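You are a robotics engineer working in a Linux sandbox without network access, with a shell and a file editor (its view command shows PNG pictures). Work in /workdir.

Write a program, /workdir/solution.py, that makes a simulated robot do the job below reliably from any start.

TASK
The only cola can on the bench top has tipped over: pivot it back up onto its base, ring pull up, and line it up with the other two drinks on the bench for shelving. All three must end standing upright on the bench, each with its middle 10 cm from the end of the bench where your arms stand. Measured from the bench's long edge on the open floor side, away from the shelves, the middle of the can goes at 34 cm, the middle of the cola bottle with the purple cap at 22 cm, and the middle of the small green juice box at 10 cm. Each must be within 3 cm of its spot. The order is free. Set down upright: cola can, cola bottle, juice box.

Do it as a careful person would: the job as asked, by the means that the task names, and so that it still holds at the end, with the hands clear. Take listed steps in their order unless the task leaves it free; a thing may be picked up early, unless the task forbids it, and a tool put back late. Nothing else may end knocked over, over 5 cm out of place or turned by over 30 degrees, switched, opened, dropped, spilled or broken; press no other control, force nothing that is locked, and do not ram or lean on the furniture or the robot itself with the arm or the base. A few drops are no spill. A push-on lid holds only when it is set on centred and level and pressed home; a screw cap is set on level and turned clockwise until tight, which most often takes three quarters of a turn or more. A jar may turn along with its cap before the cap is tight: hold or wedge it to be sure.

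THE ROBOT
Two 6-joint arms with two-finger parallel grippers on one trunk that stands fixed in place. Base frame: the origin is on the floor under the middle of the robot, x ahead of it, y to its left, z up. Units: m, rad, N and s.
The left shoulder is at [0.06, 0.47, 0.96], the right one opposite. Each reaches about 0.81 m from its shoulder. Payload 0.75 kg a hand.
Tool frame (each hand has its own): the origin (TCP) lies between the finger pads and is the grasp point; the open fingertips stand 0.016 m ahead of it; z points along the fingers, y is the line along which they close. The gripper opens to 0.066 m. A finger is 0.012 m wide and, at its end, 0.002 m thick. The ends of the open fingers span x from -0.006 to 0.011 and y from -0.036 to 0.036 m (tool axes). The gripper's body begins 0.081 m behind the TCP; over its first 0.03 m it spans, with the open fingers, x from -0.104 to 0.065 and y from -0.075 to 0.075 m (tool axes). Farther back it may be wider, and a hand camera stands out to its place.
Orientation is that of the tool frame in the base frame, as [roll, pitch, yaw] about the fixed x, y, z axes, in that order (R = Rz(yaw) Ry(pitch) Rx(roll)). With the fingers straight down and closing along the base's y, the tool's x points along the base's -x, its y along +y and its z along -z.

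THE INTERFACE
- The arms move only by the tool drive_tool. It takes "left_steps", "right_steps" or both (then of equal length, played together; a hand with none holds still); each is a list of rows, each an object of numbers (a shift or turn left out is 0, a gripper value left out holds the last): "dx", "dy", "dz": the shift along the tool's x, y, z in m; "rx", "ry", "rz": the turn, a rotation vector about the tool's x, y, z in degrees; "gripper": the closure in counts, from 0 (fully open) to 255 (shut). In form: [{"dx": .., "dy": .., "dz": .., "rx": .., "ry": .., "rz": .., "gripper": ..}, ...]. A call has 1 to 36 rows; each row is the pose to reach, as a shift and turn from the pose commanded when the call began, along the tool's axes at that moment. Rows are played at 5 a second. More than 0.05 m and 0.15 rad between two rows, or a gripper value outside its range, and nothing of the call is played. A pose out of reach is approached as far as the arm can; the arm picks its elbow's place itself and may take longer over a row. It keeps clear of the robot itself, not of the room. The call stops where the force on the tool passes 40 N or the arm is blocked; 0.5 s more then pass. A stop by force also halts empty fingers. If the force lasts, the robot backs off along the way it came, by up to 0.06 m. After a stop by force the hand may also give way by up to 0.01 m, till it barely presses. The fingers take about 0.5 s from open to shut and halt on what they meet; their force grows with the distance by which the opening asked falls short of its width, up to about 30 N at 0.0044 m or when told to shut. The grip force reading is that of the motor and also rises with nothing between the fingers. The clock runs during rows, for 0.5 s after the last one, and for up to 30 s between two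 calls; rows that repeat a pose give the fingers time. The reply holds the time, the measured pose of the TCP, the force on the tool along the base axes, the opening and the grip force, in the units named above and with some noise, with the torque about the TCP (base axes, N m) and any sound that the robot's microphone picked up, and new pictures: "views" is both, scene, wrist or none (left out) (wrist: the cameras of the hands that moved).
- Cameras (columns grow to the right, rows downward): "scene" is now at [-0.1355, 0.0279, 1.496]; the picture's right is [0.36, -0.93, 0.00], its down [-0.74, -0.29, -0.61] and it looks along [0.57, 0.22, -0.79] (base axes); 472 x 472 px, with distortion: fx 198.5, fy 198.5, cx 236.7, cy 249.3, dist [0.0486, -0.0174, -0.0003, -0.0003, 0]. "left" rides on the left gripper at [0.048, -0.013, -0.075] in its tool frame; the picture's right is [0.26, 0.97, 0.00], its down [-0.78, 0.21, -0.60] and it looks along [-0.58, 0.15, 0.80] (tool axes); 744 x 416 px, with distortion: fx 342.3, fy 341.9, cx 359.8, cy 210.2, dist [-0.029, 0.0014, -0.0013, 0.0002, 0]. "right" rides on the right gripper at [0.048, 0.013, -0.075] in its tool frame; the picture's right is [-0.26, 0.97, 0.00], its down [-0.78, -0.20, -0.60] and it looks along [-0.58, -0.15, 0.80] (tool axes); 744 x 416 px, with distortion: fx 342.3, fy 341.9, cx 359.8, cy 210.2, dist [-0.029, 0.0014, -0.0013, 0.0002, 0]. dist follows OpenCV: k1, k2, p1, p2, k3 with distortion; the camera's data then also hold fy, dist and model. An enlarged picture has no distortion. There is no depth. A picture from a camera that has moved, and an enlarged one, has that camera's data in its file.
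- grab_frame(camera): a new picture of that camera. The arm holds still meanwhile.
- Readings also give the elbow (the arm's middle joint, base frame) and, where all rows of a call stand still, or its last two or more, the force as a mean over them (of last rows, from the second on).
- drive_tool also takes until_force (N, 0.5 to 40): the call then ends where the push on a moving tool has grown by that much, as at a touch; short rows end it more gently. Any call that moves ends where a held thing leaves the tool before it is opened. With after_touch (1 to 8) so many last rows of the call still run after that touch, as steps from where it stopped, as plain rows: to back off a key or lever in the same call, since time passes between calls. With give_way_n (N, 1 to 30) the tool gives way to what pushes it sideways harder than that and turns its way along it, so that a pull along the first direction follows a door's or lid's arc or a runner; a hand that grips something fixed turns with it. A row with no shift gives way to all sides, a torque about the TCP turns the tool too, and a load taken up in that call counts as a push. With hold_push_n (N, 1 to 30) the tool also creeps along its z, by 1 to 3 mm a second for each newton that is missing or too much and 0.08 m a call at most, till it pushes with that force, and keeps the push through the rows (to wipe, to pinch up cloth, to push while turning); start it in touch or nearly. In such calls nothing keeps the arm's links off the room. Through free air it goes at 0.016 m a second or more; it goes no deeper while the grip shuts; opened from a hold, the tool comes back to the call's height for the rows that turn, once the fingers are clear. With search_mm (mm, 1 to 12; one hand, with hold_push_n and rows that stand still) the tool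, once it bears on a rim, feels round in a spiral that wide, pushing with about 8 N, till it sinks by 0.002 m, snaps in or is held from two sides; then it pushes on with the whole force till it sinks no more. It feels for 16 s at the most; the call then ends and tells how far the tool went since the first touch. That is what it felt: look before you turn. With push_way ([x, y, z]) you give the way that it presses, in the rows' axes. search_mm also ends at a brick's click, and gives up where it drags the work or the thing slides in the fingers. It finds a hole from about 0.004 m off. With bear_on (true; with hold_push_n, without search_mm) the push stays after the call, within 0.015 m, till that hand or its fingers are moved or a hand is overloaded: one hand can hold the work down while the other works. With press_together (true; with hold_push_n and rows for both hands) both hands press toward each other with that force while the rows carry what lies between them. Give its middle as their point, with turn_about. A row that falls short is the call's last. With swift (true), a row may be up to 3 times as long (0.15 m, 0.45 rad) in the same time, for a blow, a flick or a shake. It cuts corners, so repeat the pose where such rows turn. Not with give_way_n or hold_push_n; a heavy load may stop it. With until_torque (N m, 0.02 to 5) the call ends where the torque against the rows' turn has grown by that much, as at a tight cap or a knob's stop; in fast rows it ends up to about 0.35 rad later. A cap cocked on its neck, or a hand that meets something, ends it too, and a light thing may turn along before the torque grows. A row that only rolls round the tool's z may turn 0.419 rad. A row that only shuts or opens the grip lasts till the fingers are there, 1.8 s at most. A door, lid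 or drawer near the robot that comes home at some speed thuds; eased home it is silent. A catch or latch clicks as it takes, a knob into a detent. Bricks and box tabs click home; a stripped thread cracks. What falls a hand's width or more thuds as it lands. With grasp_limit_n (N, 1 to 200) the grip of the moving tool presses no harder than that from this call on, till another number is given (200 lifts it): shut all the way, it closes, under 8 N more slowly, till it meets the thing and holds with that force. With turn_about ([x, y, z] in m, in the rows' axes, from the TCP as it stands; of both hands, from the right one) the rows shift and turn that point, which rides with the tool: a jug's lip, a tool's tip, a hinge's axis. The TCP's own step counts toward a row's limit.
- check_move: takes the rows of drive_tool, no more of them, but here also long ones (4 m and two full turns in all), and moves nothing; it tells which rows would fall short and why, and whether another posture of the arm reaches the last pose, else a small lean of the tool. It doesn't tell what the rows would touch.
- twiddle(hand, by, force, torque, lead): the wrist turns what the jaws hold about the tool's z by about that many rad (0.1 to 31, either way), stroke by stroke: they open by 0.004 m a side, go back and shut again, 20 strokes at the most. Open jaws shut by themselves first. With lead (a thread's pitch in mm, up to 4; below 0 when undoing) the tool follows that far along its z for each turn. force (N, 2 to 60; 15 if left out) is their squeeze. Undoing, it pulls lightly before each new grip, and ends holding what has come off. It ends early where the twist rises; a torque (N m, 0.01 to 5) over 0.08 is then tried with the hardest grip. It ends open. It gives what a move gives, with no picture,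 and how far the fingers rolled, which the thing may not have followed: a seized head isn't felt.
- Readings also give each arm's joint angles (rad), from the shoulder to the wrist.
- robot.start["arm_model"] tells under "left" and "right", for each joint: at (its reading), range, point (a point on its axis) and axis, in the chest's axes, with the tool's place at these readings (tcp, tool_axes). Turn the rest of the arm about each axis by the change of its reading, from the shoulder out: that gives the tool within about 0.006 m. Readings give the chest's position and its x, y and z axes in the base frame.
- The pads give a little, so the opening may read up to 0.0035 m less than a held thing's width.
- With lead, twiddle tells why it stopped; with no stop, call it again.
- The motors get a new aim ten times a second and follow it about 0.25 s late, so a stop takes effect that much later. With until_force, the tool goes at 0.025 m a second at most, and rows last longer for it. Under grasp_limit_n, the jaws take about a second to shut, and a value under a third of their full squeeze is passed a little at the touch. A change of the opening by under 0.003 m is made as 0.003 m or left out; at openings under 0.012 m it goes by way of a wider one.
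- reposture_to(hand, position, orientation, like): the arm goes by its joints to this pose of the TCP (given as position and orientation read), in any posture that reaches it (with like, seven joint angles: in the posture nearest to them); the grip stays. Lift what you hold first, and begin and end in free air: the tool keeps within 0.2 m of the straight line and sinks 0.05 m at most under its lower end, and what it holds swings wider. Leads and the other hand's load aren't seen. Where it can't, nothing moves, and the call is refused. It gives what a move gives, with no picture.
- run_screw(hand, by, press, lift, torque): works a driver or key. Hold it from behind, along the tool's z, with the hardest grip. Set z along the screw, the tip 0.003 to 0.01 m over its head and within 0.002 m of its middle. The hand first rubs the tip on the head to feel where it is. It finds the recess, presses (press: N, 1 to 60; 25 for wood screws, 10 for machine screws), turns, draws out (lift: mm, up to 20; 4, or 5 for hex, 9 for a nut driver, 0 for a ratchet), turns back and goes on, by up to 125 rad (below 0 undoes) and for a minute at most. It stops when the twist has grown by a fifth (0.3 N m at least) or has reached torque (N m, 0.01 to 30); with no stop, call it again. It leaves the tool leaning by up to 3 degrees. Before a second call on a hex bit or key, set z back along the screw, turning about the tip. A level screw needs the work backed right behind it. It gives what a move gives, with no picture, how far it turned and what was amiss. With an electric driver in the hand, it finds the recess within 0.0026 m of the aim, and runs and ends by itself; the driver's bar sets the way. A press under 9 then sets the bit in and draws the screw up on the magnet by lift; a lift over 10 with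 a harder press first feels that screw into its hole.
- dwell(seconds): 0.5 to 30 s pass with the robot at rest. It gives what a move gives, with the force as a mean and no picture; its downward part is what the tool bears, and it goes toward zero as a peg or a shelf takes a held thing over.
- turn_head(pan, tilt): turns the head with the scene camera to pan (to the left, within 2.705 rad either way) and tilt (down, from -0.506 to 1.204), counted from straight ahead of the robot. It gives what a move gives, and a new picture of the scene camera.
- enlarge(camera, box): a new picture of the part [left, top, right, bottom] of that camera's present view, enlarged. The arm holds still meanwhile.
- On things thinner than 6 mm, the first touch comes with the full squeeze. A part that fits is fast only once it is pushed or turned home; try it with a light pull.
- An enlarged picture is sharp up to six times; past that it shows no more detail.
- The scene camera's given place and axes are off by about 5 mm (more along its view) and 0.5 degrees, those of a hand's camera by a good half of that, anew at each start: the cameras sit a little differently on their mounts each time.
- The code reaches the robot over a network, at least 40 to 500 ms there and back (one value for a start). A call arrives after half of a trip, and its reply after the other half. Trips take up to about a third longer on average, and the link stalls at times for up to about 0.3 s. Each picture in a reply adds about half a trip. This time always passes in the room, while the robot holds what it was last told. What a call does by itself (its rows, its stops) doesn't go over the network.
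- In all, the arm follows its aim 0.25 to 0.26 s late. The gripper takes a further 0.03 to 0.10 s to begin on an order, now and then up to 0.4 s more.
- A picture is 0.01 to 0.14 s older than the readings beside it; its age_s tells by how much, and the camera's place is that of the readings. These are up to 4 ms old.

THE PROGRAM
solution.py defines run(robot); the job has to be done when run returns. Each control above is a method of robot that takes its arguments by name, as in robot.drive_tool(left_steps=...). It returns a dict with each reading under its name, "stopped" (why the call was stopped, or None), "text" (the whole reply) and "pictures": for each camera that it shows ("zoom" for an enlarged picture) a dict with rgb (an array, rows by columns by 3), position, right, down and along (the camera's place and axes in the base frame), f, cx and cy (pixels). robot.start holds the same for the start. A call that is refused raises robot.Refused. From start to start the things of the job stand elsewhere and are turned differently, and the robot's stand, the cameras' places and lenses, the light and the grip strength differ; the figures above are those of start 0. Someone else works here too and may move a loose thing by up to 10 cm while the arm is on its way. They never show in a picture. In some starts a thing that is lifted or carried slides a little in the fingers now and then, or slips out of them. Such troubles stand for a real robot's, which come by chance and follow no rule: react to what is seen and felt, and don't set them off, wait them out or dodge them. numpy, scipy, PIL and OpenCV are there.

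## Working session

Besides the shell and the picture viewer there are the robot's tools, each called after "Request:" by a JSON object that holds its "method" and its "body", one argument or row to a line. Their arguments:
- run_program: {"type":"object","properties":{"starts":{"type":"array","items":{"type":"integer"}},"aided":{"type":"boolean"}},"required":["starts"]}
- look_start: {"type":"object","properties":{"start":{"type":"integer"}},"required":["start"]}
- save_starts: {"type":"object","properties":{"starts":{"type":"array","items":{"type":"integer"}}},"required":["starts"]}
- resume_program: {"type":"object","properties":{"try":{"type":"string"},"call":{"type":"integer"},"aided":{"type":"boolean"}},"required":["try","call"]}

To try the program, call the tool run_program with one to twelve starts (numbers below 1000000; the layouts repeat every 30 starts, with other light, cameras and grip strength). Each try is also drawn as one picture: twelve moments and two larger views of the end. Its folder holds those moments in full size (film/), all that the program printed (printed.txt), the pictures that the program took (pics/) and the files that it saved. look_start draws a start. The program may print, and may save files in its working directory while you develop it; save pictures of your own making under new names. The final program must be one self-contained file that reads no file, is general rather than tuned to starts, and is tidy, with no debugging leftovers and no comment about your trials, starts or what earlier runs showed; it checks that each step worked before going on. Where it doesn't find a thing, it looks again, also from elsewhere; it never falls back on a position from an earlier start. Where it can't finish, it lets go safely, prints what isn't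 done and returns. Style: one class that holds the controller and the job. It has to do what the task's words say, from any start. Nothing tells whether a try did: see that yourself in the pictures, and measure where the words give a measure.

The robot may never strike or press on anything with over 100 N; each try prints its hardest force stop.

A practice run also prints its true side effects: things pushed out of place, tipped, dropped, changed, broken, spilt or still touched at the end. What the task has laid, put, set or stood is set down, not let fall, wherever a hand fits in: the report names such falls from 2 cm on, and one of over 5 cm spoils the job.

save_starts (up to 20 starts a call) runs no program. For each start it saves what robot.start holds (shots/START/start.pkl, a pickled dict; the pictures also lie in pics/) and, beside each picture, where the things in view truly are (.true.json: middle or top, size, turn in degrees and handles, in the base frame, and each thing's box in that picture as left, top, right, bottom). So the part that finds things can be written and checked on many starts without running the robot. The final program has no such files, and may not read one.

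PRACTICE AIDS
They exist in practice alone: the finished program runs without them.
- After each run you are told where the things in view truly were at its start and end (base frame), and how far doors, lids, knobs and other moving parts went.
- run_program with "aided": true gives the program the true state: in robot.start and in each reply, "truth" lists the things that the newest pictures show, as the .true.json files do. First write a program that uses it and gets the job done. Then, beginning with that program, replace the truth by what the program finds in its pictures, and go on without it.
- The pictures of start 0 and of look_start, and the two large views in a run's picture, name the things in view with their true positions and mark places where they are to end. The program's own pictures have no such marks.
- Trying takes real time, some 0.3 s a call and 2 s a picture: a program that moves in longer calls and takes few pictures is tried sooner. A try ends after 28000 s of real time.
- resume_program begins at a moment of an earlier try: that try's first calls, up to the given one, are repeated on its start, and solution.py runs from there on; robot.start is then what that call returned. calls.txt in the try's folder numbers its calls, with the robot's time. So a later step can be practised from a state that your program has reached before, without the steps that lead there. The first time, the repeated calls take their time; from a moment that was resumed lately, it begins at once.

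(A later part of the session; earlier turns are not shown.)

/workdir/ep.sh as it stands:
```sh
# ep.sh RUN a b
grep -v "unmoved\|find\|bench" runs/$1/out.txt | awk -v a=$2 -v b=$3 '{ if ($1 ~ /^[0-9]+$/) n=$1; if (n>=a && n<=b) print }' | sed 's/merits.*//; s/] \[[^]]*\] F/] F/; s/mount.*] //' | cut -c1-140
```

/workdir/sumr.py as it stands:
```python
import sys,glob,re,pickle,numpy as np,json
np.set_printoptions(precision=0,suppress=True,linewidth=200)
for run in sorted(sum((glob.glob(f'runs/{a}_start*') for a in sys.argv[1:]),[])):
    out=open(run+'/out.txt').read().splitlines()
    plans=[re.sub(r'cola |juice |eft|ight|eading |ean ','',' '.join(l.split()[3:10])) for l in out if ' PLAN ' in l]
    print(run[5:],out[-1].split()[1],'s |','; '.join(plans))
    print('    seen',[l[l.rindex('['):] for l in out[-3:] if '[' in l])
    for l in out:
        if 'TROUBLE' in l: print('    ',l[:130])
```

Request:
{"method": "run_program", "body": {
  "starts": [97,122,127,105,109,112,120,128,116,106,129,113]
}}

```text
start 97: the program ran to its end; ended at 261 s after 177 calls; force stops 0; side effects: none; picture: runs/024_start97/film.png
truly, at the start (base frame, m): cola can middle [0.453, 0.365, 0.833], turned 45.0 degrees; restocking bench top [1.22, 0.245, 0.8], turned 90.0 degrees; cola bottle middle [0.671, 0.068, 0.913], turned -67.0 degrees; juice box middle [0.605, -0.046, 0.859], turned -53.0 degrees; lid middle [0.605, -0.046, 0.916], turned -53.0 degrees; bottle cap middle [0.671, 0.068, 1.021], turned -67.0 degrees
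truly, at the end (base frame, m): cola can middle [0.439, 0.217, 0.858], turned 50.0 degrees; restocking bench top [1.22, 0.245, 0.8], turned 90.0 degrees; cola bottle middle [0.436, 0.105, 0.913], turned -66.0 degrees; juice box middle [0.438, -0.014, 0.859], turned -51.0 degrees; ring pull middle [0.439, 0.216, 0.914], turned to -0.0 degrees (shut 0.0, open 100.0); bottle cap middle [0.436, 0.105, 1.021], turned -66.0 degrees; lid middle [0.438, -0.014, 0.916], turned -51.0 degrees
truly, parts that move: ring pull turns from 0 (shut) to 100 (open) degrees: -0 at the start, -0 to -0 on the way, -0 at the end; left bench drawer slides from 0 (shut) to 380 (open) mm: 0 at the start, 0 to 0 on the way, 0 at the end
Done: all three drinks stand on their spots.

start 122: the program ran to its end; ended at 193 s after 182 calls; force stops 0; side effects: none; picture: runs/024_start122/film.png
truly, at the start (base frame, m): cola can middle [0.453, 0.365, 0.833], turned 45.0 degrees; restocking bench top [1.22, 0.245, 0.8], turned 90.0 degrees; cola bottle middle [0.678, 0.092, 0.913], turned -14.0 degrees; juice box middle [0.524, -0.081, 0.859], turned -30.0 degrees; lid middle [0.524, -0.081, 0.916], turned -30.0 degrees; bottle cap middle [0.678, 0.092, 1.021], turned -14.0 degrees
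truly, at the end (base frame, m): cola can middle [0.446, 0.224, 0.858], turned 56.0 degrees; restocking bench top [1.22, 0.245, 0.8], turned 90.0 degrees; cola bottle middle [0.451, 0.094, 0.913], turned -14.0 degrees; juice box middle [0.441, -0.018, 0.859], turned -30.0 degrees; ring pull middle [0.446, 0.224, 0.914], turned to -0.0 degrees (shut 0.0, open 100.0); lid middle [0.441, -0.018, 0.916], turned -30.0 degrees; bottle cap middle [0.451, 0.094, 1.021], turned -14.0 degrees
truly, parts that move: ring pull turns from 0 (shut) to 100 (open) degrees: -0 at the start, -0 to -0 on the way, -0 at the end; left bench drawer slides from 0 (shut) to 380 (open) mm: 0 at the start, 0 to 0 on the way, 0 at the end
Done: all three drinks stand on their spots.

start 127: the program ran to its end; ended at 192 s after 175 calls; force stops 0; side effects: none; picture: runs/024_start127/film.png
truly, at the start (base frame, m): cola can middle [0.453, 0.364, 0.833], turned 45.0 degrees; restocking bench top [1.22, 0.245, 0.8], turned 90.0 degrees; cola bottle middle [0.671, 0.068, 0.913], turned -68.0 degrees; juice box middle [0.605, -0.046, 0.859], turned -53.0 degrees; lid middle [0.605, -0.046, 0.916], turned -53.0 degrees; bottle cap middle [0.671, 0.068, 1.021], turned -68.0 degrees
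truly, at the end (base frame, m): cola can middle [0.439, 0.216, 0.858], turned 52.0 degrees; restocking bench top [1.22, 0.245, 0.8], turned 90.0 degrees; cola bottle middle [0.443, 0.102, 0.913], turned -69.0 degrees; juice box middle [0.439, -0.014, 0.859], turned -53.0 degrees; ring pull middle [0.44, 0.216, 0.914], turned to -0.0 degrees (shut 0.0, open 100.0); bottle cap middle [0.443, 0.102, 1.021], turned -69.0 degrees; lid middle [0.439, -0.014, 0.916], turned -53.0 degrees
truly, parts that move: ring pull turns from 0 (shut) to 100 (open) degrees: -0 at the start, -0 to -0 on the way, -0 at the end; left bench drawer slides from 0 (shut) to 380 (open) mm: 0 at the start, 0 to 0 on the way, 0 at the end
Done: all three drinks stand on their spots.

start 105: the program ran to its end; ended at 331 s after 207 calls; force stops 0; side effects: none; picture: runs/024_start105/film.png
truly, at the start (base frame, m): cola can middle [0.403, 0.314, 0.833], turned 45.0 degrees; restocking bench top [1.17, 0.195, 0.8], turned 90.0 degrees; cola bottle middle [0.596, 0.015, 0.913], turned -139.0 degrees; juice box middle [0.51, -0.139, 0.859], turned -177.0 degrees; lid middle [0.51, -0.139, 0.916], turned -177.0 degrees; bottle cap middle [0.596, 0.015, 1.021], turned -139.0 degrees
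truly, at the end (base frame, m): cola can middle [0.392, 0.173, 0.858], turned 52.0 degrees; restocking bench top [1.17, 0.195, 0.8], turned 90.0 degrees; cola bottle middle [0.399, 0.048, 0.913], turned -141.0 degrees; juice box middle [0.392, -0.07, 0.859], turned -177.0 degrees; lid middle [0.392, -0.07, 0.916], turned -177.0 degrees; ring pull middle [0.392, 0.173, 0.914], turned to -0.0 degrees (shut 0.0, open 100.0); bottle cap middle [0.399, 0.048, 1.021], turned -141.0 degrees
truly, parts that move: ring pull turns from 0 (shut) to 100 (open) degrees: -0 at the start, -0 to -0 on the way, -0 at the end; left bench drawer slides from 0 (shut) to 380 (open) mm: 0 at the start, 0 to 0 on the way, 0 at the end
Looking again, as the juice box has slid in the right hand
Done: all three drinks stand on their spots.

start 109: the program ran to its end; ended at 201 s after 211 calls; force stops 0; side effects: none; picture: runs/024_start109/film.png
truly, at the start (base frame, m): cola can middle [0.403, 0.314, 0.833], turned 45.0 degrees; restocking bench top [1.17, 0.195, 0.8], turned 90.0 degrees; cola bottle middle [0.636, 0.039, 0.913], turned -66.0 degrees; juice box middle [0.544, -0.097, 0.859], turned -33.0 degrees; lid middle [0.544, -0.097, 0.916], turned -33.0 degrees; bottle cap middle [0.636, 0.039, 1.021], turned -66.0 degrees
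truly, at the end (base frame, m): cola can middle [0.389, 0.165, 0.858], turned 52.0 degrees; restocking bench top [1.17, 0.195, 0.8], turned 90.0 degrees; cola bottle middle [0.392, 0.048, 0.913], turned -65.0 degrees; juice box middle [0.388, -0.071, 0.859], turned -33.0 degrees; lid middle [0.388, -0.071, 0.916], turned -33.0 degrees; ring pull middle [0.39, 0.165, 0.914], turned to -0.0 degrees (shut 0.0, open 100.0); bottle cap middle [0.392, 0.048, 1.021], turned -65.0 degrees
truly, parts that move: ring pull turns from 0 (shut) to 100 (open) degrees: -0 at the start, -0 to -0 on the way, -0 at the end; left bench drawer slides from 0 (shut) to 380 (open) mm: 0 at the start, 0 to 0 on the way, 0 at the end
Looking again, as the juice box has slid in the right hand
Done: all three drinks stand on their spots.

start 112: the program ran to its end; ended at 249 s after 193 calls; force stops 0; side effects: none; picture: runs/024_start112/film.png
truly, at the start (base frame, m): cola can middle [0.453, 0.314, 0.833], turned 45.0 degrees; restocking bench top [1.22, 0.195, 0.8], turned 90.0 degrees; cola bottle middle [0.663, 0.094, 0.913], turned 179.0 degrees; juice box middle [0.517, -0.081, 0.859], turned 89.0 degrees; lid middle [0.517, -0.081, 0.916], turned 89.0 degrees; bottle cap middle [0.663, 0.094, 1.021], turned 179.0 degrees
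truly, at the end (base frame, m): cola can middle [0.442, 0.169, 0.858], turned 40.0 degrees; restocking bench top [1.22, 0.195, 0.8], turned 90.0 degrees; cola bottle middle [0.433, 0.048, 0.913], turned 178.0 degrees; juice box middle [0.439, -0.066, 0.859], turned 89.0 degrees; lid middle [0.439, -0.066, 0.916], turned 89.0 degrees; ring pull middle [0.442, 0.169, 0.914], turned to -0.0 degrees (shut 0.0, open 100.0); bottle cap middle [0.433, 0.048, 1.021], turned 178.0 degrees
truly, parts that move: ring pull turns from 0 (shut) to 100 (open) degrees: -0 at the start, -0 to -0 on the way, -0 at the end
Looking again, as the left arm stopped in row 3 (left hand): the held thing left the tool; the commanded pose is now the measured one
Done: all three drinks stand on their spots.

start 120: the program ran to its end; ended at 220 s after 163 calls; force stops 0; side effects: none; picture: runs/024_start120/film.png
truly, at the start (base frame, m): cola can middle [0.403, 0.364, 0.833], turned 45.0 degrees; restocking bench top [1.17, 0.245, 0.8], turned 90.0 degrees; cola bottle middle [0.607, 0.072, 0.913], turned -23.0 degrees; juice box middle [0.426, -0.087, 0.859], turned 35.0 degrees; lid middle [0.426, -0.087, 0.916], turned 35.0 degrees; bottle cap middle [0.607, 0.072, 1.021], turned -23.0 degrees
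truly, at the end (base frame, m): cola can middle [0.391, 0.22, 0.858], turned 52.0 degrees; restocking bench top [1.17, 0.245, 0.8], turned 90.0 degrees; cola bottle middle [0.385, 0.095, 0.913], turned -24.0 degrees; juice box middle [0.393, -0.023, 0.859], turned 34.0 degrees; ring pull middle [0.392, 0.219, 0.914], turned to -0.0 degrees (shut 0.0, open 100.0); bottle cap middle [0.385, 0.095, 1.021], turned -24.0 degrees; lid middle [0.393, -0.023, 0.916], turned 34.0 degrees
truly, parts that move: ring pull turns from 0 (shut) to 100 (open) degrees: -0 at the start, -0 to -0 on the way, -0 at the end; left bench drawer slides from 0 (shut) to 380 (open) mm: 0 at the start, 0 to 0 on the way, 0 at the end
Done: all three drinks stand on their spots.

start 128: the program ran to its end; ended at 209 s after 203 calls; force stops 0; side effects: none; picture: runs/024_start128/film.png
truly, at the start (base frame, m): cola can middle [0.403, 0.314, 0.833], turned 45.0 degrees; restocking bench top [1.17, 0.195, 0.8], turned 90.0 degrees; cola bottle middle [0.581, 0.028, 0.913], turned -15.0 degrees; juice box middle [0.532, -0.102, 0.859], turned 133.0 degrees; lid middle [0.532, -0.102, 0.916], turned 133.0 degrees; bottle cap middle [0.581, 0.028, 1.021], turned -15.0 degrees
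truly, at the end (base frame, m): cola can middle [0.395, 0.169, 0.858], turned 53.0 degrees; restocking bench top [1.17, 0.195, 0.8], turned 90.0 degrees; cola bottle middle [0.397, 0.056, 0.913], turned -15.0 degrees; juice box middle [0.392, -0.071, 0.859], turned 132.0 degrees; lid middle [0.392, -0.071, 0.916], turned 132.0 degrees; ring pull middle [0.395, 0.169, 0.914], turned to -0.0 degrees (shut 0.0, open 100.0); bottle cap middle [0.397, 0.056, 1.021], turned -15.0 degrees
truly, parts that move: ring pull turns from 0 (shut) to 100 (open) degrees: -0 at the start, -0 to -0 on the way, -0 at the end; left bench drawer slides from 0 (shut) to 380 (open) mm: 0 at the start, 0 to 0 on the way, 0 at the end
Looking again, as the cola bottle has slid in the left hand
Done: all three drinks stand on their spots.

start 116: the program ran to its end; ended at 220 s after 184 calls; force stops 0; side effects: none; picture: runs/024_start116/film.png
truly, at the start (base frame, m): cola can middle [0.403, 0.364, 0.833], turned 45.0 degrees; restocking bench top [1.17, 0.245, 0.8], turned 90.0 degrees; cola bottle middle [0.605, 0.067, 0.913], turned 91.0 degrees; juice box middle [0.439, -0.08, 0.859], turned 93.0 degrees; lid middle [0.439, -0.08, 0.916], turned 93.0 degrees; bottle cap middle [0.605, 0.067, 1.021], turned 91.0 degrees; left bench drawer middle [0.632, 0.041, 0.681], slid to 0.0 (shut 0.0, open 0.38)
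truly, at the end (base frame, m): cola can middle [0.393, 0.231, 0.858], turned 56.0 degrees; restocking bench top [1.17, 0.245, 0.8], turned 90.0 degrees; cola bottle middle [0.398, 0.11, 0.913], turned 96.0 degrees; juice box middle [0.393, -0.015, 0.859], turned 92.0 degrees; ring pull middle [0.393, 0.231, 0.914], turned to -0.0 degrees (shut 0.0, open 100.0); bottle cap middle [0.398, 0.11, 1.021], turned 96.0 degrees; lid middle [0.393, -0.015, 0.916], turned 92.0 degrees
truly, parts that move: left bench drawer slides from 0 (shut) to 380 (open) mm: 0 at the start, 0 to 0 on the way, 0 at the end; ring pull turns from 0 (shut) to 100 (open) degrees: -0 at the start, -0 to -0 on the way, -0 at the end
Setting the cola can down again, as the left arm stopped in row 4 (left hand): the held thing left the tool; the commanded pose is now the measured one
Looking again, as the juice box has slid in the right hand
Done: all three drinks stand on their spots.

start 106: the program ran to its end; ended at 267 s after 212 calls; force stops 0; side effects: none; picture: runs/024_start106/film.png
truly, at the start (base frame, m): cola can middle [0.403, 0.414, 0.833], turned 45.0 degrees; restocking bench top [1.17, 0.295, 0.8], turned 90.0 degrees; cola bottle middle [0.585, 0.152, 0.913], turned 75.0 degrees; juice box middle [0.548, -0.044, 0.859], turned -90.0 degrees; lid middle [0.548, -0.044, 0.916], turned -90.0 degrees; bottle cap middle [0.585, 0.152, 1.021], turned 75.0 degrees; left bench drawer middle [0.632, 0.091, 0.681], slid to 0.0 (shut 0.0, open 0.38)
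truly, at the end (base frame, m): cola can middle [0.384, 0.255, 0.858], turned 51.0 degrees; restocking bench top [1.17, 0.295, 0.8], turned 90.0 degrees; cola bottle middle [0.394, 0.153, 0.913], turned 74.0 degrees; juice box middle [0.385, 0.029, 0.859], turned -91.0 degrees; ring pull middle [0.384, 0.255, 0.914], turned to -0.0 degrees (shut 0.0, open 100.0); bottle cap middle [0.394, 0.153, 1.021], turned 74.0 degrees; lid middle [0.385, 0.029, 0.916], turned -91.0 degrees
truly, parts that move: left bench drawer slides from 0 (shut) to 380 (open) mm: 0 at the start, 0 to 0 on the way, 0 at the end; ring pull turns from 0 (shut) to 100 (open) degrees: -0 at the start, -0 to -0 on the way, -0 at the end
Done: all three drinks stand on their spots.

start 129: the program ran to its end; ended at 202 s after 198 calls; force stops 0; side effects: none; picture: runs/024_start129/film.png
truly, at the start (base frame, m): cola can middle [0.403, 0.364, 0.833], turned 45.0 degrees; restocking bench top [1.17, 0.245, 0.8], turned 90.0 degrees; cola bottle middle [0.527, 0.188, 0.913], turned -32.0 degrees; juice box middle [0.474, -0.026, 0.859], turned 91.0 degrees; lid middle [0.474, -0.026, 0.916], turned 91.0 degrees; bottle cap middle [0.527, 0.188, 1.021], turned -32.0 degrees
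truly, at the end (base frame, m): cola can middle [0.387, 0.212, 0.858], turned 48.0 degrees; restocking bench top [1.17, 0.245, 0.8], turned 90.0 degrees; cola bottle middle [0.395, 0.094, 0.913], turned -34.0 degrees; juice box middle [0.389, -0.018, 0.859], turned 90.0 degrees; ring pull middle [0.387, 0.211, 0.914], turned to -0.0 degrees (shut 0.0, open 100.0); bottle cap middle [0.395, 0.094, 1.021], turned -34.0 degrees; lid middle [0.389, -0.018, 0.916], turned 90.0 degrees
truly, parts that move: ring pull turns from 0 (shut) to 100 (open) degrees: -0 at the start, -0 to -0 on the way, -0 at the end; left bench drawer slides from 0 (shut) to 380 (open) mm: 0 at the start, 0 to 0 on the way, 0 at the end
Done: all three drinks stand on their spots.

start 113: the program ran to its end; ended at 184 s after 157 calls; force stops 0; side effects: none; picture: runs/024_start113/film.png
truly, at the start (base frame, m): cola can middle [0.403, 0.364, 0.833], turned 45.0 degrees; restocking bench top [1.17, 0.245, 0.8], turned 90.0 degrees; cola bottle middle [0.528, 0.163, 0.913], turned -172.0 degrees; juice box middle [0.486, -0.066, 0.859], turned 164.0 degrees; bottle cap middle [0.528, 0.163, 1.021], turned -172.0 degrees; lid middle [0.486, -0.066, 0.916], turned 164.0 degrees
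truly, at the end (base frame, m): cola can middle [0.391, 0.222, 0.858], turned 53.0 degrees; restocking bench top [1.17, 0.245, 0.8], turned 90.0 degrees; cola bottle middle [0.384, 0.091, 0.913], turned -172.0 degrees; juice box middle [0.395, -0.02, 0.859], turned 164.0 degrees; ring pull middle [0.392, 0.222, 0.914], turned to -0.0 degrees (shut 0.0, open 100.0); bottle cap middle [0.384, 0.091, 1.021], turned -172.0 degrees; lid middle [0.395, -0.02, 0.916], turned 164.0 degrees
truly, parts that move: ring pull turns from 0 (shut) to 100 (open) degrees: -0 at the start, -0 to -0 on the way, -0 at the end; left bench drawer slides from 0 (shut) to 380 (open) mm: 0 at the start, 0 to 0 on the way, 0 at the end
Done: all three drinks stand on their spots.
```

```bash
cd /workdir && ls runs/024_start106 && python sumr.py 024
```

```text
calls.txt
film
film.png
log.pkl
out.txt
pics
printed.txt
solution.py
024_start105 326.3 s | can l h-0.78 l0.00; can l h-0.62 l0.30; box r h0.06 l0.50; box r h0.07 l0.50; bottle l h-0.57 l1.40
    seen ['[101.8  98.2]', '[107.6 215.9]', '[101.2 340.7]']
     110 178.9 TROUBLE the juice box has slid in the right hand
024_start106 263.5 s | can l h-0.78 l0.00; can l h-0.41 l0.30; box r h-0.02 l1.20; bottle l h-0.64 l0.90; bottle l h-0.80 l0.90
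    seen ['[ 96.5 100.3]', '[105.2 226.6]', '[ 95.3 330.3]']
024_start109 199.7 s | can l h-0.79 l0.00; can l h-0.60 l0.30; box r h0.99 l0.60; box r h1.00 l0.50; bottle l h-0.31 l1.40
    seen ['[99.1 99.7]', '[101.8 219.1]', '[ 99.3 338. ]']
     123 119.1 TROUBLE the juice box has slid in the right hand
024_start112 245.4 s | can l h-0.79 l0.15; can l h-0.53 l0.30; can l h-0.61 l0.30; box r h1.52 l0.70; bottle l h-0.23 l1.40
    seen ['[ 98.  102.3]', '[ 90.8 215.8]', '[100.5 338.1]']
     64 87.2 TROUBLE the left arm stopped in row 3 (left hand): the held thing left the tool; the commanded pose is now the measured on
024_start113 181.1 s | can l h-0.79 l0.15; can l h-0.51 l0.45; box r h1.38 l0.50; bottle l h-0.70 l0.90
    seen ['[102.   99.1]', '[ 91.3 209.1]', '[100.2 339.9]']
024_start116 217.9 s | can l h-0.80 l0.00; can l h-0.51 l0.30; box r h1.60 l0.50; box r h1.60 l0.50; bottle l h-0.28 l1.10
    seen ['[101.7 101.1]', '[106.3 225. ]', '[102.2 347.3]']
     99 121.2 TROUBLE the juice box has slid in the right hand
024_start120 216.9 s | can l h-0.79 l0.00; can l h-0.52 l0.30; box r h0.61 l0.50; bottle l h-0.28 l1.20
    seen ['[101.5  97.2]', '[ 92.7 214.5]', '[100.3 339.2]']
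024_start122 191.2 s | can l h-0.78 l0.00; can l h-0.43 l0.30; box r h1.06 l0.60; bottle l h-0.18 l1.40
    seen ['[101.2 100.5]', '[109.5 211.6]', '[104.9 342.2]']
024_start127 190.0 s | can l h-0.79 l0.00; can l h-0.45 l0.30; bottle l h-0.21 l1.40; box r h0.65 l0.70
    seen ['[100.1 103.3]', '[103.9 218.9]', '[100.4 335.9]']
024_start128 207.4 s | can l h-0.78 l0.00; can l h-0.59 l0.30; box r h0.75 l0.50; bottle l h-0.56 l1.40; bottle l h-0.86 l0.90
    seen ['[99.7 96.3]', '[104.1 221.8]', '[103.7 336.5]']
     162 167.2 TROUBLE the cola bottle has slid in the left hand
024_start129 199.7 s | can l h-0.79 l0.30; can l h-0.51 l0.60; box r h1.57 l0.70; bottle l h-0.69 l0.90; bottle l h-0.86 l0.90
    seen ['[ 98.8 102.3]', '[104.  214.3]', '[ 96.7 332.3]']
024_start97 257.0 s | can l h-0.80 l0.00; can l h-0.47 l0.30; box r h0.64 l0.70; bottle l h-0.44 l1.10
    seen ['[ 98.6 104.5]', '[ 97.3 225.9]', '[ 99.7 339.4]']
```

```bash
cd /workdir && for s in 106 109 97 116 129 120; do echo $s; grep " bench " runs/024_start$s/out.txt | cut -c1-100 | head -3; done; python - <<'E'
import json
print([ (t['name'],t.get('size'),t.get('top')) for t in (lambda j: j['things'] if isinstance(j,dict) else j)(json.load(open('shots/16/pics/000_scene.true.json')))][:3])
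E
sh ep.sh 024_start112 52 72; sh ep.sh 024_start116 20 45; cat vt.py
```

```text
106
4 9.2 bench [0.5 0.2] [ 1.  0. -0.  1.] [288. -76.]
38 56.5 bench [0.5 0.2] [ 1.  0. -0.  1.] [288. -76.]
82 107.6 bench [0.5 0.2] [ 1.  0. -0.  1.] [288. -76.]
109
4 8.5 bench [0.5 0.4] [ 1. -0.  0.  1.] [ 294. -168.]
36 42.9 bench [0.5 0.4] [ 1. -0.  0.  1.] [ 294. -168.]
79 79.4 bench [0.5 0.4] [ 1. -0.  0.  1.] [ 294. -168.]
97
4 9.7 bench [0.5 0.4] [ 1. -0.  0.  1.] [ 342. -118.]
37 62.9 bench [0.5 0.4] [ 1. -0.  0.  1.] [ 342. -118.]
77 118.1 bench [0.5 0.4] [ 1. -0.  0.  1.] [ 342. -118.]
116
4 9.2 bench [0.5 0.3] [ 1. -0.  0.  1.] [ 284. -108.]
36 50.4 bench [0.5 0.3] [ 1. -0.  0.  1.] [ 284. -108.]
74 90.5 bench [0.5 0.3] [ 1. -0.  0.  1.] [ 284. -108.]
129
4 9.0 bench [0.4 0.3] [1. 0. 0. 1.] [ 294. -124.]
36 45.0 bench [0.4 0.3] [1. 0. 0. 1.] [ 294. -124.]
82 87.5 bench [0.4 0.3] [1. 0. 0. 1.] [ 294. -124.]
120
4 9.2 bench [0.5 0.3] [1. 0. 0. 1.] [ 292. -120.]
36 57.1 bench [0.5 0.3] [1. 0. 0. 1.] [ 292. -120.]
79 111.7 bench [0.5 0.3] [1. 0. 0. 1.] [ 292. -120.]
[('cola can', [0.066, 0.066, 0.115], None), ('restocking bench', [0.7, 1.72], [1.17, 0.295, 0.8]), ('cola bottle', [0.065, 0.065, 0.226], None)]
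53 70.9 near left [0.1 0.5 0.5] [ 0.1 -0.1 -0.4] tool [ 4.7  1.1 11.1] 0.88 fit 0.71 0.83
54 73.6 grip left 255 [523.9 260.  925.8] 56.30 18.30 None
55 73.6 held left seat [ 4.9  0.8 11.1] lean [1.6 2.5] 2.99 
56 76.3 drive left [522.  261.1 932.3] miss [-1.9  1.1 -6.5] F [-0.3, 0.3, -14.3] 56.20 el 1.50 rows 4
57 76.3 held left seat [5.1 0.7 9.8] lean [-2.   1.4] 2.42 
58 78.7 drive left [507.3 241.9 942.9] miss [-0.1 -0.1  4.1] F [22.0, -9.1, -3.4] 56.00 el 1.55 rows 3
59 78.7 held left seat [ 6.2  1.1 14.6] lean [-1.7  1.1] 2.02 
60 81.1 drive left [491.7 224.6 939.2] miss [0.8 0.7 0.4] F [20.4, -11.1, -4.8] 56.00 el 1.58 rows 3
61 81.1 held left seat [ 6.2  0.5 14.6] lean [-1.9  1.1] 2.17 
62 84.2 ABORT the left arm stopped in row 3 (left hand): the held thing left the tool; the commanded pose is now the measured one
63 85.6 grip left 0 [475.  204.7 945.9] 66.10 0.10 None
64 87.2 drive left [474.1 205.  981.6] miss [-0.9  0.3  0.7] F [0.4, -1.2, -8.9] 66.10 el 1.53 rows 4
64 87.2 TROUBLE the left arm stopped in row 3 (left hand): the held thing left the tool; the commanded pose is now the measured one
65 90.6 drive left [ 329.9  379.9 1117.6] miss [-0.1 -0.1 -2.4] F [12.0, -4.4, 7.0] 66.10 el 1.83 rows 13
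70 91.9 PLAN cola can left heading -0.61 lean 0.30 [-29.6 -28.9   0. ] [-29.6 -28.9   0. ]
71 97.3 drive left [ 418.6  242.4 1123. ] miss [-1.6  1.1  3. ] F [-10.3, 7.6, -8.3] 66.10 el 1.65 rows 6
21 25.0 near left [0.7 0.1 0.3] [-0.2 -0.3 -0. ] tool [-0.7 -0.3  9.3] 0.89 fit 0.75 0.76
22 27.3 grip left 255 [366.5 403.1 842.8] 55.90 16.00 None
23 27.3 held left seat [-1.1  0.2 10.3] lean [-39.3  41.7] 88.94 
24 31.1 drive left [386.2 382.6 887.1] miss [-1.   0.8 -1.1] F [-4.4, 3.1, -7.6] 55.90 el 2.06 rows 12
24 31.1 pivot
25 34.3 drive left [421.7 347.1 920.2] miss [-0.2  1.1  1.5] F [-13.6, 6.8, -1.5] 55.90 el 1.83 rows 12
25 34.3 pivot
26 37.4 drive left [462.8 302.6 923.7] miss [-0.1 -1.2  2.6] F [-14.1, 5.5, -0.2] 55.90 el 1.59 rows 12
26 37.4 pivot
27 37.4 held left seat [1.1 0.  8.8] lean [-7.7  4.6] 9.00 
28 39.3 drive left [464.2 300.3 923.3] miss [ 1.4 -2.3  3.6] F [4.2, -2.8, 15.6] 55.90 el 1.59 rows 2
29 40.6 drive left [464.2 300.8 922.8] miss [ 1.4 -1.8  3.5] F [6.1, -5.8, 20.4] 55.90 el 1.59 rows 2
30 41.6 drive left [462.9 303.2 923.2] miss [-1.3  2.4 -1.4] F [-7.3, -0.5, 6.3] 55.90 el 1.59 rows 1
31 41.6 held left seat [ 1.5 -0.   8.2] lean [-7.8  4.7] 9.15 
32 43.7 grip left 0 [462.9 304.  920.1] 66.00 0.50 None
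33 45.3 drive left [461.9 307.1 950.3] miss [-1.   3.1 -4.8] F [0.3, -0.2, -9.0] 65.80 el 1.53 rows 4
34 49.2 drive left [ 329.7  378.9 1118.2] miss [-0.3 -1.1 -1.8] F [10.8, -5.2, 7.2] 65.80 el 1.82 rows 16
39 50.4 PLAN cola can left heading -0.51 lean 0.30 [-70.5 -73.6   0. ] [-70.5 -73.6   0. ]
40 54.9 drive left [ 403.7  331.8 1120.1] miss [-1.7  0.1  0.1] F [-10.1, 4.6, -7.8] 65.80 el 1.82 rows 5
42 58.2 drive left [407.8 328.6 983.8] miss [ 2.4 -3.1  1.3] F [1.5, -0.4, 6.9] 65.80 el 1.98 rows 12
44 58.2 near left [ 5.8 -2.1 -3.3] [ 2.2 -0.5 -0. ] tool [-36.2   3.1  91.4] 0.89 fit 0.69 0.83
45 60.6 drive left [432.3 318.3 939.3] miss [-0.4  1.4  0. ] F [-12.1, 6.2, -1.2] 65.80 el 1.97 rows 5
import pickle,glob,sys,time,json
import numpy as np,cv2
exec(open('main.py').read())
np.set_printoptions(precision=2,suppress=True,linewidth=200)
DrinkRow.note=lambda *a,**k:None
def make(start): return DrinkRow(SimpleNamespace(start=start))
v=make(pickle.load(open('shots/0/start.pkl','rb')))
def pose(r,h): return np.array(r[h+'_position']),Rotation.from_euler('xyz',r[h+'_orientation']).as_matrix()
def draw(view,meshes,place,axes,sc=1,box=None,gain=1.5,text=''):
    im=np.clip(view['rgb'][:,:,::-1]*gain,0,255).astype(np.uint8)
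    P=v.edges(view,meshes,place,axes)[0]; q=v.project(view,place+P@axes.T)
    if box is not None:
        c=(q.min(0)+q.max(0))/2 if len(q) else np.array([236,200]); s=max((q.max(0)-q.min(0)).max()*1.25+10,200 if im.shape[1]>700 else 0) if len(q) else 400
        sc=box/s; M=np.array([[sc,0,box/2-sc*c[0]],[0,sc,box/2-sc*c[1]]]); im=cv2.warpAffine(im,M,(box,box),flags=cv2.INTER_CUBIC); q=q*sc+M[:,2]
    for a in q: cv2.circle(im,(int(a[0]*16),int(a[1]*16)),10,(0,0,255),-1,cv2.LINE_AA,4)
    cv2.putText(im,text,(3,14),0,.5,(0,0,0),3);cv2.putText(im,text,(3,14),0,.5,(0,255,255),1)
    return im
def sheet(ims,cols,out='v/a.png'):
    h=max(i.shape[0] for i in ims); w=max(i.shape[1] for i in ims)
    M=np.zeros((-(-len(ims)//cols)*h,cols*w,3),np.uint8)
    for k,i in enumerate(ims): M[k//cols*h:k//cols*h+i.shape[0],k%cols*w:k%cols*w+i.shape[1]]=i
    cv2.imwrite(out,M)
def truth(rep):
    t=rep.get('truth',[])
    if isinstance(t,dict): t=t['things']
    return {a['name']:a for a in t}
def true_thing(T,n):
    t=T[n]; ax=turn(UP*np.radians(t['yaw']))
    if t['tilt']>45: ax=turn(UP*np.radians(t['yaw']+90))@turn([0,np.pi/2,0])
    return v.thing(n,np.array(t['centre'])-ax[:,2]*t['size'][2]/2,ax)
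def layout(s):
    T={}
    for c in ['left','right','scene']:
        for t in json.load(open(f'shots/{s}/pics/000_{c}.true.json'))['things']: T[t['name']]=t
    return T
```

View /workdir/runs/024_start106/film.png

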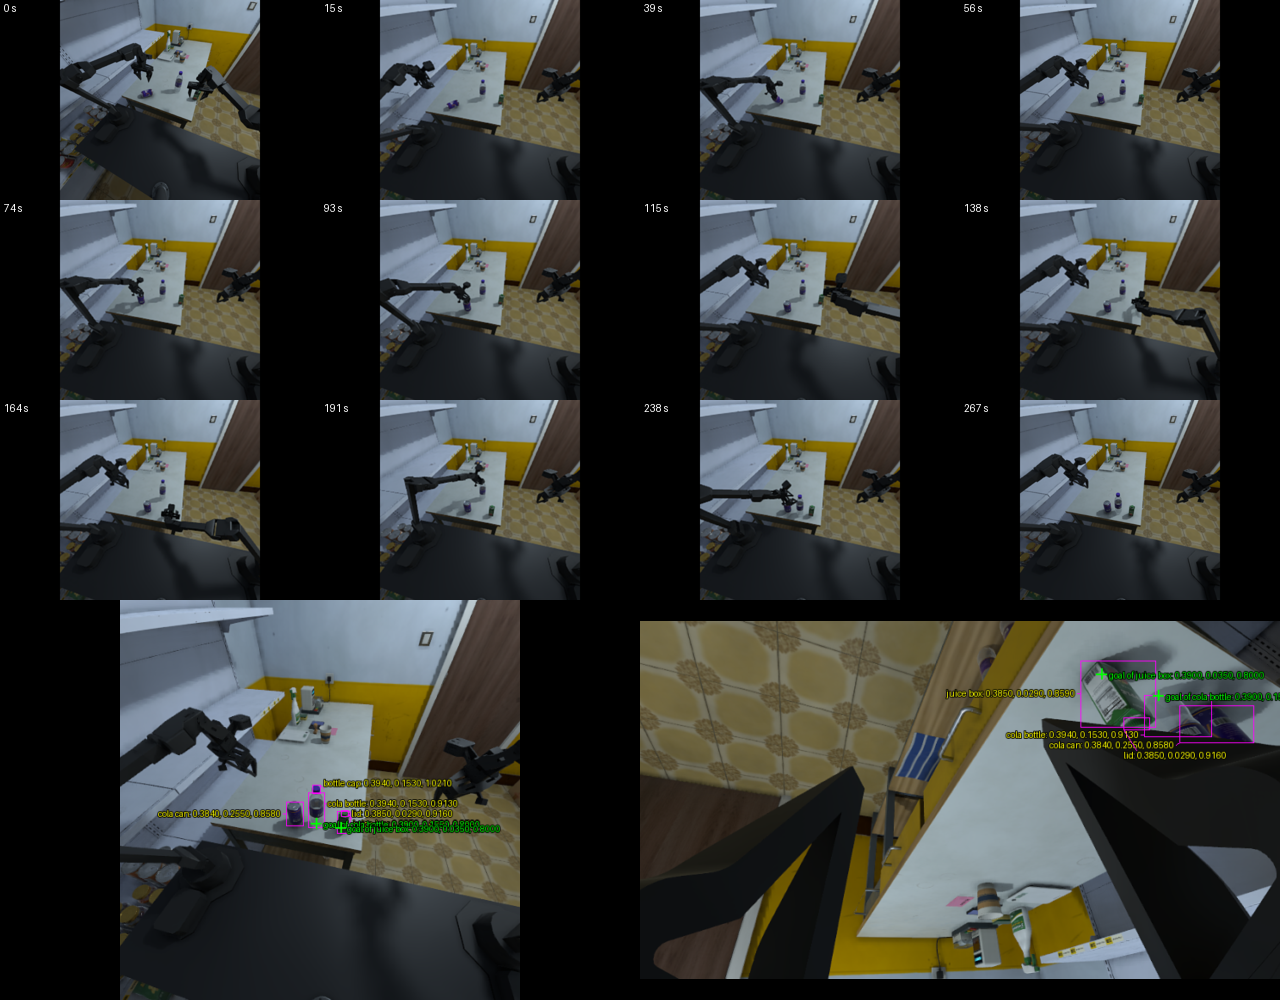

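```bash
cd /workdir && sh ep.sh 024_start116 50 102; echo; sh ep.sh 024_start128 140 163
```

```text
50 62.7 near left [-0.6  0.2  0.9] [-0.2  0.2 -1.3] tool [ 4.   0.2 26.6] 0.89 fit 0.72 0.84
51 64.5 drive left [462.8 298.4 923.2] miss [1.4 1.5 1.3] F [2.1, -2.5, 6.9] 65.80 el 1.86 rows 2
53 64.5 near left [-0.6 -0.8  0.2] [ 0.  -0.2  0.1] tool [ 4.4 -3.1 11.7] 0.89 fit 0.75 0.84
54 66.9 grip left 255 [462.4 298.1 921.7] 57.70 15.70 None
55 67.8 drive left [462.4 298.1 921.7] miss [ 0.   0.  -1.2] F [2.9, -0.8, 4.0] 57.70 el 1.86 rows 1
56 69.2 drive left [462.7 298.5 923.7] miss [0.3 0.4 0.8] F [-4.7, 1.0, -2.0] 56.20 el 1.85 rows 1
57 69.2 held left seat [ 4.4  0.4 12.1] lean [-0.4 -1.8] 1.81 
58 71.5 drive left [461.9 299.3 937.2] miss [-0.8  0.8  0.5] F [3.1, -0.1, -13.8] 55.90 el 1.83 rows 4
59 71.5 held left seat [ 4.4  0.  11.9] lean [-1.4  1. ] 1.70 
60 73.6 drive left [444.3 279.6 936.5] miss [-0.8 -0.5 -0.2] F [17.2, -7.4, -3.5] 55.90 el 1.87 rows 3
61 73.6 held left seat [ 4.4  0.1 11.2] lean [-2.4  1.5] 2.79 
62 75.7 drive left [428.3 261.4 936.3] miss [ 0.9 -0.3 -0.4] F [15.9, -9.1, -5.8] 55.90 el 1.89 rows 3
63 75.7 held left seat [ 4.5  0.2 12.5] lean [-1.3  1.1] 1.70 
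64 77.7 drive left [408.5 243.5 936. ] miss [-1.3  0.2 -0.7] F [13.8, -10.1, -7.4] 55.90 el 1.91 rows 3
65 77.7 held left seat [ 5.2 -0.1 10.7] lean [-2.5  1.4] 2.85 
66 79.8 drive left [392.6 225.6 937. ] miss [0.4 0.7 0.3] F [12.6, -9.1, -6.4] 55.90 el 1.92 rows 3
67 79.8 held left seat [ 4.2  0.1 11.5] lean [-1.2  1.1] 1.65 
68 79.8 held left seat [ 4.2  0.1 11.1] lean [-1.7  1.3] 2.16 
70 84.7 grip left 0 [397.2 225.1 931.1] 66.00 0.10 None
71 86.2 drive left [394.3 224.5 963.8] miss [-2.9 -0.6 -2.3] F [0.4, -0.6, -9.0] 66.00 el 1.87 rows 4
72 89.3 drive left [ 330.6  379.6 1121.4] miss [ 0.6 -0.4  1.4] F [10.9, -4.9, 6.5] 66.00 el 1.81 rows 12
77 90.5 PLAN juice box right heading 1.60 lean 0.50 [-46.6  64.2   0. ] [-46.6  64.2   0. ]
78 96.8 drive right [ 428.1 -175.8 1114.7] miss [ 1.5  4.1 -5.3] F [-15.9, -6.2, -10.0] 66.00 el 1.28 rows 14
80 100.8 drive right [ 434.7 -173.7  946.1] miss [1.6 1.1 1.2] F [3.3, 0.7, 6.8] 66.00 el 1.63 rows 15
82 100.8 near right [ 7.1 -4.2 -1.8] [ 0.4 -1.5  1.1] tool [-49.4  -5.5 104.8] 0.86 fit 0.84 0.89
83 103.4 drive right [ 439.5 -139.9  894.5] miss [-0.7 -0.9 -0.7] F [-12.8, -9.5, 1.2] 66.00 el 1.61 rows 6
85 103.4 near right [-0.8  0.5  0.5] [0.2 0.3 1.3] tool [-45.9   0.1  42.9] 0.87 fit 0.79 0.88
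86 106.0 drive right [437.9 -78.8 883.3] miss [ 1.3 -0.3 -0.4] F [-14.9, -12.5, -0.9] 66.00 el 1.44 rows 6
88 106.0 near right [1.3 0.7 0.1] [-1.5 -0.1  0.2] tool [ 1.8 -0.   4.1] 0.87 fit 0.65 0.82
89 109.5 grip right 255 [437.4 -77.6 882.8] 35.60 12.40 None
90 109.5 held right seat [ 1.4 -0.6  3.8] lean [-1.5  0. ] 1.46 
91 111.8 drive right [437.4 -77.5 899.9] miss [0.  0.1 4.1] F [-2.2, -1.9, -10.2] 36.10 el 1.42 rows 4
92 111.8 held right seat [11.  -0.8 17.6] lean [ 0.6 -1.3] 1.42 
92 111.8 ABORT the juice box has slid in the right hand
93 111.8 held right seat [10.8 -0.9 17.8] lean [ 0.5 -1.5] 1.61 
94 114.7 drive right [437.2 -76.6 899.7] miss [-0.2  0.9  3.8] F [14.7, 10.1, 2.8] 35.40 el 1.43 rows 2
95 115.8 drive right [437.3 -76.7 899.6] miss [-0.1  0.8  3.9] F [-9.2, -6.0, 4.9] 35.40 el 1.43 rows 2
96 116.7 drive right [437.2 -77.6 899.5] miss [-0.1 -0.9 -2. ] F [-14.9, -12.1, -1.4] 35.40 el 1.43 rows 1
97 116.7 held right seat [10.7 -1.2 17.5] lean [-0.5 -1.5] 1.63 
98 119.7 grip right 0 [437.1 -77.2 899.8] 66.00 0.10 None
99 121.2 drive right [436.3 -77.9 925. ] miss [-0.8 -0.7 -9.8] F [-1.0, -0.8, -8.7] 66.00 el 1.37 rows 4
99 121.2 TROUBLE the juice box has slid in the right hand
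100 126.1 drive right [ 328.8 -251.4 1120.4] miss [-1.2 -1.4  0.4] F [11.3, 9.2, 6.9] 66.00 el 1.65 rows 21

140 146.5 near left [-1.4  0.4  1.2] [-0.1 -0.9 -0.8] tool [1.9 0.  0.4] 0.88 fit 0.86 0.97
141 148.2 grip left 255 [ 576.1   29.9 1014.3] 27.80 26.90 None
142 148.2 held left seat [ 3.5 -0.1 -0.9] lean [ 2.2 -5.9] 6.31 
143 150.0 drive left [ 547.9   34.9 1015. ] miss [-1.1  1.6 -3.3] F [18.0, -15.4, -11.9] 27.80 el 1.56 rows 3
144 150.0 held left seat [ 5.9 -0.1 -3.2] lean [ 4.  -1.3] 4.20 
145 152.0 drive left [ 547.9   35.2 1026.2] miss [ 0.   0.3 -1.1] F [1.9, -2.4, -14.2] 27.80 el 1.55 rows 4
146 152.0 held left seat [ 6.7 -0.3 -3.9] lean [ 4.1 -0.9] 4.22 
147 153.8 drive left [ 522.    36.6 1028.1] miss [ 0.2 -0.2  0.8] F [16.0, -14.4, -11.4] 27.80 el 1.64 rows 3
148 153.8 held left seat [ 5.2 -0.4 -2.1] lean [ 2.3 -0.2] 2.35 
149 155.6 drive left [ 494.1   41.1 1026.3] miss [-0.6  0.9 -1. ] F [14.2, -16.1, -9.9] 27.80 el 1.75 rows 3
150 155.6 held left seat [ 7.6 -0.4 -4.8] lean [ 5.9 -0.7] 5.98 
151 157.3 drive left [ 468.1   43.4 1027.5] miss [ 0.5 -0.3  0.2] F [13.3, -14.6, -10.6] 27.70 el 1.83 rows 3
152 157.3 held left seat [ 6.3  0.  -3.3] lean [3.2 0.1] 3.21 
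153 159.1 drive left [ 440.7   48.1 1027.9] miss [0.2 1.  0.6] F [12.4, -14.7, -11.1] 27.70 el 1.91 rows 3
154 159.1 held left seat [ 8.2 -0.7 -5.6] lean [ 6.5 -1.1] 6.63 
154 159.1 ABORT the cola bottle has slid in the left hand
155 159.1 held left seat [ 8.1 -0.7 -5.7] lean [ 6.5 -1.1] 6.60 
156 161.2 drive left [ 428.    50.2 1014.8] miss [ -0.2   0.  -12.7] F [12.0, -15.1, -11.8] 27.70 el 1.95 rows 2
156 161.2 pivot
157 162.2 drive left [ 426.7   50.  1015.9] miss [-1.3 -0.2  5.1] F [2.7, -1.2, -0.4] 27.70 el 1.96 rows 2
158 163.3 drive left [ 427.6   50.  1014.5] miss [-0.4 -0.2  2.6] F [-6.0, 3.5, -0.5] 27.70 el 1.96 rows 2
159 164.1 drive left [ 428.    49.8 1014.4] miss [ 0.4 -0.2 -2. ] F [-1.7, 1.0, -7.0] 27.70 el 1.95 rows 1
160 164.1 held left seat [ 4.7  0.1 -2.2] lean [ 2.3 -0.4] 2.32 
161 165.8 grip left 0 [ 428.5   50.1 1014.2] 65.80 0.10 None
162 167.2 drive left [ 429.5   49.7 1058.5] miss [ 1.  -0.4  9.3] F [-0.1, -0.9, -9.3] 65.80 el 1.90 rows 4
162 167.2 TROUBLE the cola bottle has slid in the left hand
163 171.5 drive left [ 327.9  379.6 1120.5] miss [-2.1 -0.4  0.5] F [-0.6, -0.9, -8.2] 65.80 el 1.82 rows 18
```

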